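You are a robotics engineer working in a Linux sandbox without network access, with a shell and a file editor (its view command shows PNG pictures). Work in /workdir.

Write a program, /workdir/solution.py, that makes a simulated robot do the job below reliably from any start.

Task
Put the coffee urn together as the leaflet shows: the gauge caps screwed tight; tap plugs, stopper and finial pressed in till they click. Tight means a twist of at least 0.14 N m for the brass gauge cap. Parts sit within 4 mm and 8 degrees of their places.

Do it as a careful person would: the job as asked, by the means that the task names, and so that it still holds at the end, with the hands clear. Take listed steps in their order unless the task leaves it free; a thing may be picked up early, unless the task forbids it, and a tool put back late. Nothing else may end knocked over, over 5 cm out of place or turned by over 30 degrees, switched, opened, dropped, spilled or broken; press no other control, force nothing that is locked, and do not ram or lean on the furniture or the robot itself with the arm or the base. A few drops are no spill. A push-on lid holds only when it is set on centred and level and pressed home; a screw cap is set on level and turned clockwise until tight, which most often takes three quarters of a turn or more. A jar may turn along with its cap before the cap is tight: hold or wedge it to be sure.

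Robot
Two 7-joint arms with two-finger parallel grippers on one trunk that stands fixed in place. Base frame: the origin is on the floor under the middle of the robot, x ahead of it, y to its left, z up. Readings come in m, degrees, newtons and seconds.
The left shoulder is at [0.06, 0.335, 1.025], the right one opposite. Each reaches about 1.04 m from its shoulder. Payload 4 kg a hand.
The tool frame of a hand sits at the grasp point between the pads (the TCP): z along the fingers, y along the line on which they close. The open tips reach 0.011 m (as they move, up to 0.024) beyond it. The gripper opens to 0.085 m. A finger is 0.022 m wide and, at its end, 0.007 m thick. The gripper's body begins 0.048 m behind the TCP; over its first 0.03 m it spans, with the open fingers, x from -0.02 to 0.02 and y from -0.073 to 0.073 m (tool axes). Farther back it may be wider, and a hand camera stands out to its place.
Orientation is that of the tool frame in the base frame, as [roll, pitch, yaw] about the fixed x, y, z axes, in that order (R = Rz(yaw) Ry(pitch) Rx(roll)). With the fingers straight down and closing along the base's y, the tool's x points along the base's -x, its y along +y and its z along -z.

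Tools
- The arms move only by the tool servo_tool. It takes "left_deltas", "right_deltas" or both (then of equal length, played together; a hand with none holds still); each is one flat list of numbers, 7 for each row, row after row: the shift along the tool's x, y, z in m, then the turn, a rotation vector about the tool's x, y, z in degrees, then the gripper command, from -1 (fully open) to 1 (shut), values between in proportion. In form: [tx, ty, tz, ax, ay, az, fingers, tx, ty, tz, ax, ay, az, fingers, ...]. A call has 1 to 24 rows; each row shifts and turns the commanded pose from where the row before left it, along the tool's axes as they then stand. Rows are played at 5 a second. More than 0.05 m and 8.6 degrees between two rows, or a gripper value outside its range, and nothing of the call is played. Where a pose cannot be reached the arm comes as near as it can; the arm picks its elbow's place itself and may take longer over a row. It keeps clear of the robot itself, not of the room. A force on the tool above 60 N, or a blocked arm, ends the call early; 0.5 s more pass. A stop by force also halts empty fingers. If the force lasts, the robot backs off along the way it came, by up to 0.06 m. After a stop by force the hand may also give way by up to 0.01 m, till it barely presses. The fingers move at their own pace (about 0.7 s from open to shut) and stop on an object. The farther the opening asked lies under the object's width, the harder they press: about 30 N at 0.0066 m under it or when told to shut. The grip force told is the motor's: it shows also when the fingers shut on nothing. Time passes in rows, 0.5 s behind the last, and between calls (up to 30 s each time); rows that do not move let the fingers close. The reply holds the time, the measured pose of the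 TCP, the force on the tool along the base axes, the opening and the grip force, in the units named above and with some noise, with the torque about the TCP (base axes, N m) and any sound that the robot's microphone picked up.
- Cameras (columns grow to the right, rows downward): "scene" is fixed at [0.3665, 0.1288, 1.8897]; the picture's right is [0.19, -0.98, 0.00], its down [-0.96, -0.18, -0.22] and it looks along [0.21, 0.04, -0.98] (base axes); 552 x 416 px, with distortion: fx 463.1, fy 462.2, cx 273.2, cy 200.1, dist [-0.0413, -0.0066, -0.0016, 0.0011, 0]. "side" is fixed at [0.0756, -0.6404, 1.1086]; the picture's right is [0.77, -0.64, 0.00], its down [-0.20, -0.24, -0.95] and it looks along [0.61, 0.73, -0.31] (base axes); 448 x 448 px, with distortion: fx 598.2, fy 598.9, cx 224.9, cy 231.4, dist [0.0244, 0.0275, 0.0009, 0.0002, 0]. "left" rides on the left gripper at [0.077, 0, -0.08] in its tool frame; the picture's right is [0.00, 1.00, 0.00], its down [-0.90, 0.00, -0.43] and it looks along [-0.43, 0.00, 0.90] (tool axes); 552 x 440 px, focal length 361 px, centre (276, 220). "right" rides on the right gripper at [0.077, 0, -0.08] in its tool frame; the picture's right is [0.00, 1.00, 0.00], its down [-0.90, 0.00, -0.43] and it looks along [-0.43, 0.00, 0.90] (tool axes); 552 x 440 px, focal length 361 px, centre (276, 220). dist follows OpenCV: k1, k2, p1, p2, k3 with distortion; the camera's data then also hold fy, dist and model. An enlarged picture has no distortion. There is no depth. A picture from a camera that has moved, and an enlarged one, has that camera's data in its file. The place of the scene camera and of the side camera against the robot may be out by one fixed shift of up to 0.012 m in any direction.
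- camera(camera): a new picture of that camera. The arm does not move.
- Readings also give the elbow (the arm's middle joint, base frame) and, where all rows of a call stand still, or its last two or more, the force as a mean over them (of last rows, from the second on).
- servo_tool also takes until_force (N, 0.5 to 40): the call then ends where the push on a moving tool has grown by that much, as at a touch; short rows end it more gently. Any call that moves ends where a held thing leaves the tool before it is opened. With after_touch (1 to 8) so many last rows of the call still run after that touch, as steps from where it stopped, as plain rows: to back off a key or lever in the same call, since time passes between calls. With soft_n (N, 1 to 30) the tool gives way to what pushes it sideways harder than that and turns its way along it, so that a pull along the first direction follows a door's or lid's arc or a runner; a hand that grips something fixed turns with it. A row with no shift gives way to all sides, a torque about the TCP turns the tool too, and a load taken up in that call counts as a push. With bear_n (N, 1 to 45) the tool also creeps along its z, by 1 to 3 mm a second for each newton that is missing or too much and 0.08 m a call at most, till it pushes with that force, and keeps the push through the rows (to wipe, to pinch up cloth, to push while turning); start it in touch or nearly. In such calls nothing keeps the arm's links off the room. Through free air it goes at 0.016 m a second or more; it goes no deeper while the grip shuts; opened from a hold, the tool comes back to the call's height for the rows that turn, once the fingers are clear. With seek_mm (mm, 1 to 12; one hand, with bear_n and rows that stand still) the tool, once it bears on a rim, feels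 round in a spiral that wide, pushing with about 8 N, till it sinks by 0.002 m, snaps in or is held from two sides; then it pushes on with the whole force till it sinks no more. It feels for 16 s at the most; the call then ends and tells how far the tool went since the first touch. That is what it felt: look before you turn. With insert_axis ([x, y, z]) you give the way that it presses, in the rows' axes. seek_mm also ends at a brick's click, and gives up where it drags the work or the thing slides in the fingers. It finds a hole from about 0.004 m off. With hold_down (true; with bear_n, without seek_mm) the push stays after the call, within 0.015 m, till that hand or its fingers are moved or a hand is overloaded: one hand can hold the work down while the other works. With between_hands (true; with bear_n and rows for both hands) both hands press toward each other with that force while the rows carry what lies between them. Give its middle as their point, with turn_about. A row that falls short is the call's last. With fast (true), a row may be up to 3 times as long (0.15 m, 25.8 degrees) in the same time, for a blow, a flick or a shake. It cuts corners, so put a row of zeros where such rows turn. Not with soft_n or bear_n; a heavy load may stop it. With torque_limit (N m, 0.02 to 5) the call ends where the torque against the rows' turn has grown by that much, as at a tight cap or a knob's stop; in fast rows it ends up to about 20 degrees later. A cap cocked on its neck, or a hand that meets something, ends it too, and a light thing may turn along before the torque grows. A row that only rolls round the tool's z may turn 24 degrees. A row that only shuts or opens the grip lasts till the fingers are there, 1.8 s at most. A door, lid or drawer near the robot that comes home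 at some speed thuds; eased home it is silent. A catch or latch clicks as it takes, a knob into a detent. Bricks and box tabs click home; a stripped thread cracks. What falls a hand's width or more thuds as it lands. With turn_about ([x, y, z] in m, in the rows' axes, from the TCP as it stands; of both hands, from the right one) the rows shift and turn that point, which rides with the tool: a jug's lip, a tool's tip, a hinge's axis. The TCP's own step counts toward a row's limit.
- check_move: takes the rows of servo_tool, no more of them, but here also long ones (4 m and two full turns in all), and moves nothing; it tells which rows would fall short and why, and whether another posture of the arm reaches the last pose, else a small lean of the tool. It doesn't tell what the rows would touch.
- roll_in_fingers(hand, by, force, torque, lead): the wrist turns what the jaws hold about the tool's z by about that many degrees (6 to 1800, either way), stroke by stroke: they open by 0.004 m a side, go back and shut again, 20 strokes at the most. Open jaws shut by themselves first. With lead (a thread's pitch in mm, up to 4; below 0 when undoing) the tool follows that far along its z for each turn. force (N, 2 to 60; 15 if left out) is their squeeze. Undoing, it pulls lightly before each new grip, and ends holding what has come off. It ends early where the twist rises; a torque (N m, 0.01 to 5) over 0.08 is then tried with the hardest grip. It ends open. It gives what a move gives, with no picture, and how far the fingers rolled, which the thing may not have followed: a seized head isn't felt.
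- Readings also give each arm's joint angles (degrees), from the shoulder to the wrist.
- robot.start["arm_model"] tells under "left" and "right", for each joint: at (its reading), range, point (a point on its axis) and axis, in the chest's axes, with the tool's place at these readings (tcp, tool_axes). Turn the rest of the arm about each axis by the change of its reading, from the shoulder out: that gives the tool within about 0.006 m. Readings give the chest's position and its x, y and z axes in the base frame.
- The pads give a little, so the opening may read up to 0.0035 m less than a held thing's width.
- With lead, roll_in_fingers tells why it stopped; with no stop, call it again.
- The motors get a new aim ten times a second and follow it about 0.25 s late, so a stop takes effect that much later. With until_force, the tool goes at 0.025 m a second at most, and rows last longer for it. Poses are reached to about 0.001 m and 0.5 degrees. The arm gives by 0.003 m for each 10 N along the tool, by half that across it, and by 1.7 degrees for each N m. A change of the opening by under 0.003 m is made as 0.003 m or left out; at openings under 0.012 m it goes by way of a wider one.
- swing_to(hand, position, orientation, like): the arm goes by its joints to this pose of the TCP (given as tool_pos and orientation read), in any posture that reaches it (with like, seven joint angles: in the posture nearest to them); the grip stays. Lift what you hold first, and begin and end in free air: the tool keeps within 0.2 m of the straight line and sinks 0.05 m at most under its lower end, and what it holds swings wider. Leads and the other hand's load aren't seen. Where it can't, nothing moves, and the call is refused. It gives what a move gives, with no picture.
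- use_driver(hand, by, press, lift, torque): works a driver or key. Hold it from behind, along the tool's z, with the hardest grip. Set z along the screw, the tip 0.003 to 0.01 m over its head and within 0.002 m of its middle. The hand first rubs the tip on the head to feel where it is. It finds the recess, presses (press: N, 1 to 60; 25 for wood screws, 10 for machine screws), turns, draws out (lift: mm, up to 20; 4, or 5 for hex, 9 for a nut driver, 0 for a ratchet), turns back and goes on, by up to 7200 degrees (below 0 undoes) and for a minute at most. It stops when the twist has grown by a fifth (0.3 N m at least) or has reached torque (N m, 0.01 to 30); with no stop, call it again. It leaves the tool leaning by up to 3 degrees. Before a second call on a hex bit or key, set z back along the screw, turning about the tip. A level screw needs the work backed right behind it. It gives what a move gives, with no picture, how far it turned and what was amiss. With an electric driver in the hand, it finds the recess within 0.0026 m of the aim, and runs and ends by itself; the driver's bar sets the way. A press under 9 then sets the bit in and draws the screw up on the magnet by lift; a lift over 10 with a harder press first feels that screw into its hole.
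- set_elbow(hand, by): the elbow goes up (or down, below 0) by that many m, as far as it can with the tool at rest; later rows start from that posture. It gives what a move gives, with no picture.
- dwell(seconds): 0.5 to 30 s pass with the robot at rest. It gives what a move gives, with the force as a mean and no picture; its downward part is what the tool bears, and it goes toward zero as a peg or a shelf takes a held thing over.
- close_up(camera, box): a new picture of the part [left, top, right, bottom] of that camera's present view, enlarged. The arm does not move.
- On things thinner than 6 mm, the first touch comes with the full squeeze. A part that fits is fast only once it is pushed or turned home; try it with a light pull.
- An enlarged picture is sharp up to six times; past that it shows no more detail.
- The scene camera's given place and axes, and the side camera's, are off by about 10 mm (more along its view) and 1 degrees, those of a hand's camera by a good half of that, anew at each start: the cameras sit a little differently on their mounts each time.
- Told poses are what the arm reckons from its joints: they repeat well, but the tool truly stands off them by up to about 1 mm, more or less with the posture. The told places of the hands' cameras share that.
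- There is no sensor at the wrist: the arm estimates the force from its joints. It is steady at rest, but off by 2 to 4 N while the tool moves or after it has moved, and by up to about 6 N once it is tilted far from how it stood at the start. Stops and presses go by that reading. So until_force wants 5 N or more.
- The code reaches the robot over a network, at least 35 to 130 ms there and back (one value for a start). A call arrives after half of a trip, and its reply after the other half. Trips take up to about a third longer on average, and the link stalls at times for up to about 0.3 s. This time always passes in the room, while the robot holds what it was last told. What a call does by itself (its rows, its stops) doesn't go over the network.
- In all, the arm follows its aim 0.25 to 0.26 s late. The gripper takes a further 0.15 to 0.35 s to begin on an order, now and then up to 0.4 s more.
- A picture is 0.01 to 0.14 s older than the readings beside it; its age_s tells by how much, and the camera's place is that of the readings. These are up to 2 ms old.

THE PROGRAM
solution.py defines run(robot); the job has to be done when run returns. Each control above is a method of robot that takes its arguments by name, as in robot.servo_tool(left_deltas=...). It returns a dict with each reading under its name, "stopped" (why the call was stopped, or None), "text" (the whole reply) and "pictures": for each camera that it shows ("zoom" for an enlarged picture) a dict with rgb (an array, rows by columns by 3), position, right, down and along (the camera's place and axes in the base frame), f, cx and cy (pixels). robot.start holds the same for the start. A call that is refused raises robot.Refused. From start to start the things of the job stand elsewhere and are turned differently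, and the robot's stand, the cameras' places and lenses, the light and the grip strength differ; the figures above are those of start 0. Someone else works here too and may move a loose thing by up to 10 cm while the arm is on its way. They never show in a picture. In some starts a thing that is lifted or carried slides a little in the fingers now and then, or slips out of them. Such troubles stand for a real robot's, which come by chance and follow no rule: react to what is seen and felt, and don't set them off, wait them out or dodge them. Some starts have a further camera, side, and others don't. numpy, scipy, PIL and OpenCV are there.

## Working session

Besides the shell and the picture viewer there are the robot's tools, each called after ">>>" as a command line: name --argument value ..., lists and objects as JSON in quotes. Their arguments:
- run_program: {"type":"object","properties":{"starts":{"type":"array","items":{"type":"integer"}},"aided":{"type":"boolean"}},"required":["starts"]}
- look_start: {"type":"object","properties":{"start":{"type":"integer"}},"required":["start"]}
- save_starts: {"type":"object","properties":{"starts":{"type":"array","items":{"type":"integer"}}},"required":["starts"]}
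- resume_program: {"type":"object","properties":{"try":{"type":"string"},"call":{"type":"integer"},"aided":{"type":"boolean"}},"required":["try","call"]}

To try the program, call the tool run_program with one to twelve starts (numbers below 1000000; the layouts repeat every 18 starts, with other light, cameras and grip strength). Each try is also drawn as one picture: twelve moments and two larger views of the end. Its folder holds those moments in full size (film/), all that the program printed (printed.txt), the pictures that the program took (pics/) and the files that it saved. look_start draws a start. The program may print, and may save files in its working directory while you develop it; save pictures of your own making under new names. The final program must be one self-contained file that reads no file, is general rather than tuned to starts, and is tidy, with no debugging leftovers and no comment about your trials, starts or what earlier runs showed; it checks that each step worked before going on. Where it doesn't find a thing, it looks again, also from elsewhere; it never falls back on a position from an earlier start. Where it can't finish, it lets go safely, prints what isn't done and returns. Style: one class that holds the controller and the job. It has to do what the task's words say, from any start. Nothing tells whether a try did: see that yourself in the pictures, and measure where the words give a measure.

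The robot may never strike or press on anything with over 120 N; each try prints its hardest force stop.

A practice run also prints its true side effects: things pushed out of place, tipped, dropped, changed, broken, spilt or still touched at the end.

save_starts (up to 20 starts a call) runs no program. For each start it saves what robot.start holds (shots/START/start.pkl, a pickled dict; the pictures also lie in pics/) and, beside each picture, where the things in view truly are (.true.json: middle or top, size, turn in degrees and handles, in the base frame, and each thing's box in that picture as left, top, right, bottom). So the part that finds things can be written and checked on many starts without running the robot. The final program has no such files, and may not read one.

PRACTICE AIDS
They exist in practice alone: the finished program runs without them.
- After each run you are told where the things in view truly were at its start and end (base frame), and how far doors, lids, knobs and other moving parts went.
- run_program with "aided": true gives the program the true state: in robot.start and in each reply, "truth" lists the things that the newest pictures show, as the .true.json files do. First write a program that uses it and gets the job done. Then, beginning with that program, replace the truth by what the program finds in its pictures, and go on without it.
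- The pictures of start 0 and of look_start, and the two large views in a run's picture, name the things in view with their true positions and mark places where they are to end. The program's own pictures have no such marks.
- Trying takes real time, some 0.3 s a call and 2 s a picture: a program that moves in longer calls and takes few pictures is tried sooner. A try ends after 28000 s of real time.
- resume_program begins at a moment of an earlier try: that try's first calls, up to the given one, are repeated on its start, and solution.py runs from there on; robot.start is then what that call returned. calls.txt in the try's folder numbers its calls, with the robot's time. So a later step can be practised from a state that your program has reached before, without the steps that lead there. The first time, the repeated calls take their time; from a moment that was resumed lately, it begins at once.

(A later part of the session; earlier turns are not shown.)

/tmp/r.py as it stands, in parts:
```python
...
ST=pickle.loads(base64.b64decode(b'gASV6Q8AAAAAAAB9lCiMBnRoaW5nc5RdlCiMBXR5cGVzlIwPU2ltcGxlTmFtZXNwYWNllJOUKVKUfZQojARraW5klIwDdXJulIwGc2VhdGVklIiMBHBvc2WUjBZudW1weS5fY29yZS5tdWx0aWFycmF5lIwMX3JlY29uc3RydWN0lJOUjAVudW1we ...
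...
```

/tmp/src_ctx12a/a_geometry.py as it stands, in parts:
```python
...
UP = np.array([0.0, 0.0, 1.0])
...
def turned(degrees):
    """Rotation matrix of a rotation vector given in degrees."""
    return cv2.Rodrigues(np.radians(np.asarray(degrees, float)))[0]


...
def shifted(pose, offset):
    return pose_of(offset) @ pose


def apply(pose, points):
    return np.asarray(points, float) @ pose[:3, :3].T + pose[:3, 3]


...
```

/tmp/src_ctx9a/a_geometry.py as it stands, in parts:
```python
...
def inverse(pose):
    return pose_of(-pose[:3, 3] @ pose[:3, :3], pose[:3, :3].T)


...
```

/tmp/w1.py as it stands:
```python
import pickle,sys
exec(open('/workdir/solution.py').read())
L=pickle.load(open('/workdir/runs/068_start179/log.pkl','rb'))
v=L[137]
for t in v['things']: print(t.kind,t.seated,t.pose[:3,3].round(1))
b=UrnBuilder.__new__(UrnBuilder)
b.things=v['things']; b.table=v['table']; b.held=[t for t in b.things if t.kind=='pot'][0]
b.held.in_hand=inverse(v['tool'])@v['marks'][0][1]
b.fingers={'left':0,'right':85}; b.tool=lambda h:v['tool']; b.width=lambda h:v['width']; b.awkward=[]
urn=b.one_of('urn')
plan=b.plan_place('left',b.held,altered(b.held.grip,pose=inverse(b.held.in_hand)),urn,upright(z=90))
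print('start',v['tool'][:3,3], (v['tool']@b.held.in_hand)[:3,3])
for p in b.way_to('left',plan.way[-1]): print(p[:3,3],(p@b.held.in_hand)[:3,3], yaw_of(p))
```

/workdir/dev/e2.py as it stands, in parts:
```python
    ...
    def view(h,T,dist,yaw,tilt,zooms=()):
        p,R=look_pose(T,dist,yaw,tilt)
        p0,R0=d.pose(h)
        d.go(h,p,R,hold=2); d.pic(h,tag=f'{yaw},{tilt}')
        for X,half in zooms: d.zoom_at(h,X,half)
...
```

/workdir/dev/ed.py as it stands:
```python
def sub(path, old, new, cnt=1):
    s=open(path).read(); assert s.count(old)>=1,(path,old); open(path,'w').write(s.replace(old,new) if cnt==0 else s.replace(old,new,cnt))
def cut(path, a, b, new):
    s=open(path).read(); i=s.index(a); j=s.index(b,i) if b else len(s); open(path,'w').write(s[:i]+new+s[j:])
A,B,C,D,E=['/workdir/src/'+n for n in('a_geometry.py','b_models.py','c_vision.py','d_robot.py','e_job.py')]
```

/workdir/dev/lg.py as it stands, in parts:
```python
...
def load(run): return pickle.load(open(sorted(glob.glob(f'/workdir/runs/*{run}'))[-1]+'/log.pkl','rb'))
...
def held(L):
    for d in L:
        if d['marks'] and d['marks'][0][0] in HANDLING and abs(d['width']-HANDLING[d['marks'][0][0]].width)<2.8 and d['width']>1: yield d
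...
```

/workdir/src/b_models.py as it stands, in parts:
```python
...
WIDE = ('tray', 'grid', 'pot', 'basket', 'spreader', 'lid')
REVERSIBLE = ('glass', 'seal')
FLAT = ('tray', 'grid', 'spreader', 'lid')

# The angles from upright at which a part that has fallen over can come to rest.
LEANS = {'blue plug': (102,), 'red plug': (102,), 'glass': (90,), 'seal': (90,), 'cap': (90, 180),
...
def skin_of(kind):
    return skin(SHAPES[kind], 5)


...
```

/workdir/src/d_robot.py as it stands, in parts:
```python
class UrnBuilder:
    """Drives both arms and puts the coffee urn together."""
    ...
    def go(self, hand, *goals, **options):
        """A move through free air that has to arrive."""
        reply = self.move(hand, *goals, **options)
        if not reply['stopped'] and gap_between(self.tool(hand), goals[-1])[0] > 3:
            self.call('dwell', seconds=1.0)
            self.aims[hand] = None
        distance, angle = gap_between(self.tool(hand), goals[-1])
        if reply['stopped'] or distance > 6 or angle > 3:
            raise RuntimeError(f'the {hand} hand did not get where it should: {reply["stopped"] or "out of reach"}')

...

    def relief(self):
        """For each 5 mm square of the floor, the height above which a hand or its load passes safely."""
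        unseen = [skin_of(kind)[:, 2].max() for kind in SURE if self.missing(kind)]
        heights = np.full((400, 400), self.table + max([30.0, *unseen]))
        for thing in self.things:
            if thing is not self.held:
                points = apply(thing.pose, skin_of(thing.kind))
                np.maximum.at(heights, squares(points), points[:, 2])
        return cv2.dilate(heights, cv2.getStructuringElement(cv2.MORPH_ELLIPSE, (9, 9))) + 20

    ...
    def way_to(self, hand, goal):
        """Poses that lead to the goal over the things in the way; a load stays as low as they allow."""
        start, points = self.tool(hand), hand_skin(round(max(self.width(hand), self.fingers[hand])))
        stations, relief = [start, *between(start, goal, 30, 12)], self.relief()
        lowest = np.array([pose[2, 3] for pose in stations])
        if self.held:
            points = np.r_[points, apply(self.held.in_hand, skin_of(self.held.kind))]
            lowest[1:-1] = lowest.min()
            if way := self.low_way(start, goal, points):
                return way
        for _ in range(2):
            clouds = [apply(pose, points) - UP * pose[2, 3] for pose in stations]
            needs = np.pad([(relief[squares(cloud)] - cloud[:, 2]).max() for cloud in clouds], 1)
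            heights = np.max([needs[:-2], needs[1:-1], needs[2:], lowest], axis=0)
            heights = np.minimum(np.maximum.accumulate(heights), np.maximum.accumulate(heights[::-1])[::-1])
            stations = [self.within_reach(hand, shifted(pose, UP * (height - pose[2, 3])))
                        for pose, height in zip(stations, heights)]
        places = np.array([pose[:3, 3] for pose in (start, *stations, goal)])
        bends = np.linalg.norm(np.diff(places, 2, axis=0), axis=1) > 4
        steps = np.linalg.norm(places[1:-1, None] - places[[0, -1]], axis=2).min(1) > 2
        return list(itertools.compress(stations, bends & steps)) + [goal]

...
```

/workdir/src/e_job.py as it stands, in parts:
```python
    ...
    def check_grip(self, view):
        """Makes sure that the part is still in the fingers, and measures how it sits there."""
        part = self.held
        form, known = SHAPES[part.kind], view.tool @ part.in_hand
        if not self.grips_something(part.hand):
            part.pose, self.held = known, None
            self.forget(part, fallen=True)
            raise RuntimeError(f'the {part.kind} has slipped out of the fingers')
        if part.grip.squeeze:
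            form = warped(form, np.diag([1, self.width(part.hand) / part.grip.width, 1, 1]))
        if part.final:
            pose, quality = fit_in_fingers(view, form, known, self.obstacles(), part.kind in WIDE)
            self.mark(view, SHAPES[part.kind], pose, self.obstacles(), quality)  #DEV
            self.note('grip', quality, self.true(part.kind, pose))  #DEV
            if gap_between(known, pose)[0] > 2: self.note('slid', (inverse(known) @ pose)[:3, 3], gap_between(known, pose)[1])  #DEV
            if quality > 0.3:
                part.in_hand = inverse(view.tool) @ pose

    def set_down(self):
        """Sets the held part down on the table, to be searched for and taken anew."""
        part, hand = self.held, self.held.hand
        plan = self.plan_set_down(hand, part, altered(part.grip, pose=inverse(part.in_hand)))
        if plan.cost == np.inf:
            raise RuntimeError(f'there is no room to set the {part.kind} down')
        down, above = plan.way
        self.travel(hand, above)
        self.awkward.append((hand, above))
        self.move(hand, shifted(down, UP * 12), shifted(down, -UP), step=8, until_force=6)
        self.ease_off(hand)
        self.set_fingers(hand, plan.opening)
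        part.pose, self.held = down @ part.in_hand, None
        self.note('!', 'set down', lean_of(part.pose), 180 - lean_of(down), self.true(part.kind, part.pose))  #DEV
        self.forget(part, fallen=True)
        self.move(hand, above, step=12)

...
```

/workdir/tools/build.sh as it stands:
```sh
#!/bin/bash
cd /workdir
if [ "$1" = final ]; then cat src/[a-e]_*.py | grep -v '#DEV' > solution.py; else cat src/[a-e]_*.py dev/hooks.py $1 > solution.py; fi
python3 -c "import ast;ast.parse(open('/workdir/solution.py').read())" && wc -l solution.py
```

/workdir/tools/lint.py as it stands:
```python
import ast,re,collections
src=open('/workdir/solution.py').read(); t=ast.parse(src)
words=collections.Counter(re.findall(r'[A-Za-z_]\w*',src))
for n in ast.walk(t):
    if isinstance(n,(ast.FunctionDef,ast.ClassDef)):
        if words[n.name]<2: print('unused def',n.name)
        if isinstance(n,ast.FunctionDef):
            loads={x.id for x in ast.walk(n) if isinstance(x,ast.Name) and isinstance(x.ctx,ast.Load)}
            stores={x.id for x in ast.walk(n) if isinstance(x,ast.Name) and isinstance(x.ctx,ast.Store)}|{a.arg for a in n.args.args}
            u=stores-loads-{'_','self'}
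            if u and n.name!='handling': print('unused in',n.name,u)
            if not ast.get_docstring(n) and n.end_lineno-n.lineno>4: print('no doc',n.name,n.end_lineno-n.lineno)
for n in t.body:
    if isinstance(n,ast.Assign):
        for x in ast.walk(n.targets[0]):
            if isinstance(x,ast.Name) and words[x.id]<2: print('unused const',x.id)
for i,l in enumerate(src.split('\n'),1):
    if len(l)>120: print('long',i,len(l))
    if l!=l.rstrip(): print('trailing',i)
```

```bash
cd /workdir; cp -r src /tmp/src_ctx13a; cat > /tmp/e1.py <<'E'
exec(open('/workdir/dev/ed.py').read())
sub(B,"FLAT = ('tray', 'grid', 'spreader', 'lid')\n","FLAT = ('tray', 'grid', 'spreader', 'lid')\nHELD_BY_RIM = ('pot', 'basket')\n")
sub(D,'''    def relief(self):''','''    def load(self):
        """Points of the held part in the tool frame, with the room that it takes if it swings down by its rim."""
        points = apply(self.held.in_hand, skin_of(self.held.kind))
        swings = (0, 25, 50) if self.held.kind in HELD_BY_RIM else (0,)
        return np.vstack([points @ turned((swing * np.sign(points[:, 1].mean()), 0, 0)).T for swing in swings])

    def relief(self):''')
sub(D,"points = np.r_[points, apply(self.held.in_hand, skin_of(self.held.kind))]","points = np.r_[points, self.load()]")
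sub(D,'''{reply["stopped"] or "out of reach"}')''','''{reply["stopped"] or "it fell short"}')''')
sub(E,'''                part.in_hand = inverse(view.tool) @ pose

''','''                part.in_hand = inverse(view.tool) @ pose
            elif quality < 0.24 and part.kind in WIDE:
                part.final = False
                raise RuntimeError(f'the {part.kind} hangs askew in the fingers')

''')
sub(E,'''        down, above = plan.way
''','''        down, above = plan.way
        above = shifted(above, UP * (self.table - apply(down, self.load())[:, 2].min()))
''')
E
python3 /tmp/e1.py; tools/build.sh; python3 /tmp/w1.py | tail -7
python3 tools/resume.py 068_start179 480 11
cat >> /tmp/r.py <<'E'
_as=UrnBuilder.assemble
def _as2(self,steps):
    pot=[t for t in ST['things'] if t.kind=='pot'][0]
    pot.hand='left'; pot.final=True; pot.grip=HELD['grip']; pot.in_hand=HELD['in_hand']; self.held=pot
    del steps[12:]
    w=self.width
    self.width=lambda h: 0 if h=='left' and not hasattr(self,'go_on') else w(h)
    _p=self.persist
    def p(*a):
        self.go_on=1; return _p(*a)
    self.persist=p
    _as(self,steps)
UrnBuilder.assemble=_as2
E
python3 - <<'E'
import pickle,base64,numpy as np
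v=pickle.load(open('/workdir/runs/068_start179/log.pkl','rb'))[137]
pot=[t for t in v['things'] if t.kind=='pot'][0]
h=dict(grip=pot.grip,in_hand=np.linalg.inv(v['tool'])@v['marks'][0][1])
open('/tmp/r.py','a').write(f"HELD=pickle.loads(base64.b64decode({base64.b64encode(pickle.dumps(h))!r}))\nCAP[0]=500\n")
E
tools/build.sh /tmp/r.py
```

```text
1982 solution.py
[ 759.32  328.64 1069.79] [764.93 275.15 938.1 ] -3.343155652931098
[ 750.14  286.98 1070.41] [752.97 233.75 938.53] -6.486479574499141
[ 745.55  266.15 1099.57] [747.   213.1  967.59] -8.058074581697607
[ 736.37  224.5  1099.67] [735.07 171.91 967.5 ] -11.200871116255243
[ 731.78  203.67 1104.86] [729.12 151.37 972.6 ] -12.771969368730122
[ 722.6   162.01 1104.86] [717.23 110.4  972.41] -15.913309958340474
[ 722.6   162.01 1069.9 ] [717.23 110.4  937.45] -15.91330995834047
[('urn', True), ('grid', True), ('basket', False), ('pot', False), ('spreader', False), ('tray', True), ('lid', False), ('rack', False), ('blue plug', True), ('red plug', True), ('glass', True), ('glass', True), ('stopper', True), ('cap', True), ('cap', True), ('finial', False), ('seal', True), ('seal', True)] 11
2020 solution.py
```

>>> resume_program --try "068_start179" --call 483

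```text
start 179: the program ran to its end; ended at 942 s after 56 calls; force stops 0; side effects: none; picture: runs/069_start179/film.png
truly, at the start (base frame, m): inner coffee pot middle [0.778, 0.317, 0.78], turned -91.0 degrees; brass filter basket middle [0.716, 0.493, 0.75], turned -61.0 degrees; water spreader middle [0.554, 0.478, 0.733], turned -76.0 degrees; domed urn lid middle [0.843, -0.197, 0.765], turned -110.0 degrees; urn drip tray middle [0.542, 0.325, 0.73], turned -88.0 degrees; black drip grid middle [0.643, 0.31, 0.734], turned -90.0 degrees; gauge glass middle [0.644, -0.06, 0.777], turned -89.0 degrees; orange gauge seal middle [0.596, -0.133, 0.724], turned -88.0 degrees; gauge glass middle [0.645, -0.107, 0.777], turned -89.0 degrees; orange gauge seal middle [0.583, -0.041, 0.724], turned -83.0 degrees; brass finial middle [0.707, -0.066, 0.738], turned -97.0 degrees; brass gauge cap middle [0.551, -0.138, 0.734], turned -97.0 degrees; blue tap plug middle [0.646, -0.157, 0.748], turned -89.0 degrees; brass gauge cap middle [0.561, -0.2, 0.734], turned -113.0 degrees; red tap plug middle [0.647, -0.213, 0.748], turned -89.0 degrees; black filler stopper middle [0.661, -0.293, 0.734], turned -103.0 degrees
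truly, at the end (base frame, m): inner coffee pot middle [0.717, 0.109, 0.87], turned -134.0 degrees; brass filter basket middle [0.719, 0.497, 0.75], turned -61.0 degrees; water spreader middle [0.554, 0.478, 0.733], turned -77.0 degrees; domed urn lid middle [0.843, -0.197, 0.765], turned -110.0 degrees; urn drip tray middle [0.567, 0.109, 0.734], turned -90.0 degrees; black drip grid middle [0.567, 0.109, 0.742], turned -90.0 degrees; gauge glass middle [0.623, 0.07, 0.876], turned -90.0 degrees; orange gauge seal middle [0.623, 0.15, 0.919], turned -77.0 degrees; gauge glass middle [0.623, 0.15, 0.875], turned -60.0 degrees; orange gauge seal middle [0.623, 0.07, 0.919], turned -103.0 degrees; brass finial middle [0.707, -0.066, 0.738], turned -97.0 degrees; brass gauge cap middle [0.623, 0.07, 0.92], turned -66.0 degrees; blue tap plug middle [0.567, 0.15, 0.831], turned -89.0 degrees; brass gauge cap middle [0.623, 0.15, 0.92], turned -83.0 degrees; red tap plug middle [0.567, 0.07, 0.831], turned -90.0 degrees; black filler stopper middle [0.717, 0.011, 0.908], turned -29.0 degrees
Trying again: the pot hangs askew in the fingers.
Trying again: the left hand did not get where it should: stopped in row 24 (left hand): the held thing left the tool; the commanded pose is now the measured one.
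Trying again: the pot has slipped out of the fingers.
The coffee urn is put together.
spent {'camera': (14, 8), 'check_move': (8, 6), 'servo_tool': (22, 23), 'close_up': (10, 9), 'swing_to': (2, 1)} 90 cpu 43
```

```bash
cd /workdir; cut -c1-200 runs/069_start179/out.txt | head -50; python3 tools/pv.py 069_start179 0:5 c=3 s=0.7
```

```text
   pic 0 #1
   grip 0.19 
   slid [-5.5 3.9 0.8] 1.77
Trying again: the pot hangs askew in the fingers.
   pic 1 #2
#4 t=851 l [604.3 384.7 907.1] e[-7.9 3.4 -19.4][-0.1 2.0 0.4] F[1.6 -2.3 1.7] w=0.0 g=24.8 j=[-22,27,-20,109,20,18,-11] ['stopped in row 24 (left hand): the held thing left the tool; the commanded po
Trying again: the left hand did not get where it should: stopped in row 24 (left hand): the held thing left the tool; the commanded pose is now the measured one.
   pic 2 #5
Trying again: the pot has slipped out of the fingers.
#7 t=854 l [589.2 104.6 1107.0] e[-0.1 -0.3 0.0][-0.1 0.2 -0.0] F[0.7 -1.0 0.4] w=85.2 g=0.1 j=[19,19,-17,81,25,58,-43] 
   pic 3 #8
   pic 4 #9
   gone spreader 0.24
   pic 5 #10
   lead pot [626.5 437.5 780.1] 0.54 
   pic 6 #11
   lead pot [717.1 110.4 880.4] 0.61 
   pic 7 #12
   lead pot [610.4 428.0 741.1] 0.40 
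   pic 8 #13
   lead pot [702.4 422.3 741.1] 0.27 
   pic 9 #14
   lead pot [509.8 94.7 741.1] 0.37 
   pic 10 #15
   lead pot [518.5 436.7 741.1] 0.38 
   pic 11 #16
   lead pot [670.8 -72.0 741.1] 0.33 
#18 t=881 l [753.0 170.8 1086.3] e[0.2 1.1 0.3][0.0 -0.2 -0.0] F[1.8 -2.5 1.8] w=85.2 g=0.0 j=[3,36,-22,61,20,55,-15] 
   pic 12 #19
   pic 13 #20
   examined pot [714.3 110.0 883.8] 153.64 (0.35 0.23) False 
#22 t=890 l [568.6 379.0 1097.7] e[-0.7 -0.9 0.7][0.1 0.1 0.0] F[2.0 -2.3 1.4] w=85.2 g=0.0 j=[-28,8,-23,96,1,46,6] 
   pic 14 #23
   pic 15 #24
   examined pot [626.5 433.0 780.1] 0.00 (0.53 0.58) True 
#26 t=900 l [588.9 104.3 1106.9] e[-0.4 -0.6 -0.1][0.1 0.2 0.0] F[0.9 -2.2 1.3] w=85.2 g=0.0 j=[12,20,-27,81,31,59,-47] 
   pic 16 #27
#29 t=901 l [588.5 111.6 1015.0] e[0.5 0.2 0.2][-0.0 -0.4 -0.1] F[1.4 -1.7 0.9] w=85.2 g=0.0 j=[18,18,-17,106,53,29,-68] 
   pic 17 #30
   base urn [0.4 -0.3 0.4] -0.02 0.72
   pick pot left 7.35 22 8.97 150.00
#32 t=905 l [574.6 477.8 890.7] e[-0.7 0.0 -0.9][-0.3 0.2 0.1] F[2.1 -1.7 1.1] w=21.9 g=0.0 j=[-39,29,-27,114,39,12,-27] 
   pic 18 #33
   before [1.1 -2.2 1.4] 0.62 
#34 t=906 l [611.0 480.8 878.1] e[0.0 -0.2 0.2][0.1 -0.1 -0.0] F[1.1 -1.3 1.4] w=21.9 g=0.0 j=[-35,34,-25,108,43,14,-31] 
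#35 t=908 l [610.3 481.1 852.6] e[-0.7 0.1 -0.3][0.1 -0.1 -0.0] F[1.9 -1.1 2.2] w=21.9 g=0.0 j=[-30,35,-18,110,45,8,-34] 
#36 t=910 l [610.9 481.0 852.3]  F[0.8 0.0 2.0] w=5.7 g=32.0 j=[-30,35,-18,110,45,8,-34] 
#37 t=912 l [576.9 476.0 893.5] e[0.5 0.4 0.6][-0.1 0.1 0.1] F[1.5 -2.0 -2.7] w=5.7 g=31.7 j=[-39,29,-27,114,41,13,-29] 
   pic 19 #38
   grip 0.47 
```

View /workdir/v/a.png

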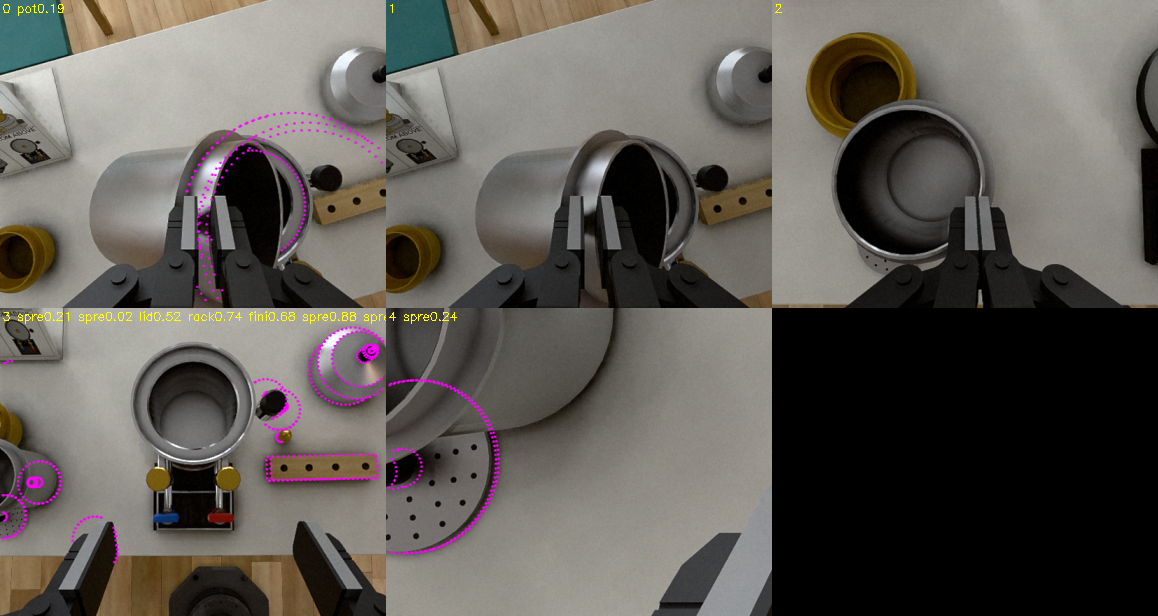

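>>> resume_program --try "068_start179" --call 479

```text
start 179: the program ran to its end; ended at 871 s after 22 calls; force stops 0; side effects: none; picture: runs/070_start179/film.png
truly, at the start (base frame, m): inner coffee pot middle [0.778, 0.317, 0.78], turned -91.0 degrees; brass filter basket middle [0.716, 0.493, 0.75], turned -61.0 degrees; water spreader middle [0.554, 0.478, 0.733], turned -76.0 degrees; domed urn lid middle [0.843, -0.197, 0.765], turned -110.0 degrees; urn drip tray middle [0.542, 0.325, 0.73], turned -88.0 degrees; black drip grid middle [0.643, 0.31, 0.734], turned -90.0 degrees; gauge glass middle [0.644, -0.06, 0.777], turned -89.0 degrees; orange gauge seal middle [0.596, -0.133, 0.724], turned -88.0 degrees; gauge glass middle [0.645, -0.107, 0.777], turned -89.0 degrees; orange gauge seal middle [0.583, -0.041, 0.724], turned -83.0 degrees; brass finial middle [0.707, -0.066, 0.738], turned -97.0 degrees; brass gauge cap middle [0.551, -0.138, 0.734], turned -97.0 degrees; blue tap plug middle [0.646, -0.157, 0.748], turned -89.0 degrees; brass gauge cap middle [0.561, -0.2, 0.734], turned -113.0 degrees; red tap plug middle [0.647, -0.213, 0.748], turned -89.0 degrees; black filler stopper middle [0.661, -0.293, 0.734], turned -103.0 degrees
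truly, at the end (base frame, m): inner coffee pot middle [0.717, 0.11, 0.87], turned -115.0 degrees; brass filter basket middle [0.716, 0.493, 0.75], turned -61.0 degrees; water spreader middle [0.554, 0.478, 0.733], turned -76.0 degrees; domed urn lid middle [0.843, -0.197, 0.765], turned -110.0 degrees; urn drip tray middle [0.567, 0.109, 0.734], turned -90.0 degrees; black drip grid middle [0.567, 0.109, 0.742], turned -90.0 degrees; gauge glass middle [0.623, 0.07, 0.876], turned -90.0 degrees; orange gauge seal middle [0.623, 0.15, 0.919], turned -77.0 degrees; gauge glass middle [0.623, 0.15, 0.875], turned -60.0 degrees; orange gauge seal middle [0.623, 0.07, 0.919], turned -103.0 degrees; brass finial middle [0.707, -0.066, 0.738], turned -97.0 degrees; brass gauge cap middle [0.623, 0.07, 0.92], turned -66.0 degrees; blue tap plug middle [0.567, 0.15, 0.831], turned -89.0 degrees; brass gauge cap middle [0.623, 0.15, 0.92], turned -83.0 degrees; red tap plug middle [0.567, 0.07, 0.831], turned -90.0 degrees; black filler stopper middle [0.717, 0.011, 0.908], turned -29.0 degrees
The coffee urn is put together.
spent {'camera': (6, 2), 'check_move': (2, 0), 'servo_tool': (12, 11), 'swing_to': (2, 1)} 18 cpu 4
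```

```bash
cd /workdir; cut -c1-200 runs/070_start179/out.txt | head -30; tools/build.sh final; python3 tools/lint.py
```

```text
   pic 0 #1
   grip 0.63 
#4 t=846 l [589.3 103.4 1106.0] e[0.0 -1.5 -1.0][0.2 -0.1 0.1] F[1.3 -2.7 -0.3] w=4.5 g=30.0 j=[16,19,-22,81,29,58,-46] 
   pic 1 #5
   place 2.15 -15.00
#7 t=849 l [723.0 162.3 1070.2] e[0.4 0.4 0.2][-0.1 -0.1 -0.1] F[1.3 -1.8 -1.4] w=4.5 g=30.8 j=[-1,34,-28,67,22,53,-12] 
   pic 2 #8
   grip 0.43 
   slid [-6.2 18.6 -11.2] 8.39
#9 t=851 l [728.1 162.9 1058.1] e[0.4 0.3 0.2][-0.0 0.0 0.2] F[1.3 -1.7 -2.5] w=3.9 g=29.1 j=[-7,36,-33,68,15,50,-8] 
   pic 3 #10
   grip 0.54 
   slid [-4.4 0.1 -0.8] 1.70
#11 t=853 l [728.5 162.7 1056.6] e[-1.2 -0.5 0.4][0.4 0.1 0.2] F[0.9 -2.3 -2.7] w=3.9 g=29.3 j=[-8,36,-34,69,15,48,-7] 
#12 t=855 l [730.7 163.1 1043.8] e[1.0 -0.1 -0.4][-0.1 0.0 0.1] F[1.7 -2.2 -1.5] w=3.9 g=29.8 j=[-9,36,-34,71,15,45,-7] 
#13 t=858 l [729.5 162.9 965.4] e[-0.2 -0.3 0.2][-0.3 0.2 -0.2] F[0.5 -2.6 -1.2] w=3.9 g=28.9 j=[-9,40,-31,79,16,33,-7] 
#14 t=860 l [730.3 163.3 948.2] e[0.6 0.1 1.5][0.0 -0.2 -0.3] F[1.2 -2.3 0.7] w=3.9 g=29.5 j=[-8,41,-30,81,18,31,-8] 
   height 0.01 
#15 t=861 l [730.2 163.4 947.4]  F[0.9 -2.3 1.6] w=21.9 g=0.0 j=[-8,41,-30,81,18,30,-8] 
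#16 t=863 l [729.9 162.9 989.5] e[-0.3 -0.5 0.1][0.0 -0.0 -0.1] F[0.6 -2.1 -0.1] w=21.9 g=0.1 j=[-9,39,-32,78,16,36,-7] 
   pic 4 #17
   base urn [0.2 -0.4 0.0] -0.19 0.68
#18 t=865 l [625.5 195.0 1004.2] e[-0.2 0.2 -0.3][-0.0 0.0 0.1] F[2.6 -2.5 1.7] w=21.9 g=0.0 j=[-20,26,-39,98,12,30,-5] 
   pic 5 #19
   seated pot [0.1 -0.2 -0.8] 0.66 0.67 
The coffee urn is put together.
#20 t=868 l [625.3 194.6 1120.6] e[-0.2 -0.4 0.6][0.0 0.1 -0.1] F[-0.1 -2.2 0.3] w=21.9 g=0.1 j=[-22,20,-42,83,7,49,-2] 
#21 t=870 lswing [469.4 410.4 1120.6] e[-0.6 0.4 0.6][0.0 -0.2 0.2] F[1.0 -1.6 1.6] w=21.9 g=0.0 j=[-26,-3,-9,101,-9,58,20] 
#22 t=871 rswing [469.8 -269.9 1120.0] e[-0.2 0.1 0.0][0.0 -0.4 0.0] F[-1.2 -0.2 -0.8] w=36.9 g=0.0 j=[-1,-4,-12,102,5,57,-13] 
spent {'camera': (6, 2), 'check_move': (2, 0), 'servo_tool': (12, 11), 'swing_to': (2, 1)} 18 cpu 4
1904 solution.py
no doc pose_of 5
unused def run
no doc residuals 5
unused def __init__
no doc __init__ 14
unused in prepare {'_attempt'}
unused in withdraw {'_attempt'}
```

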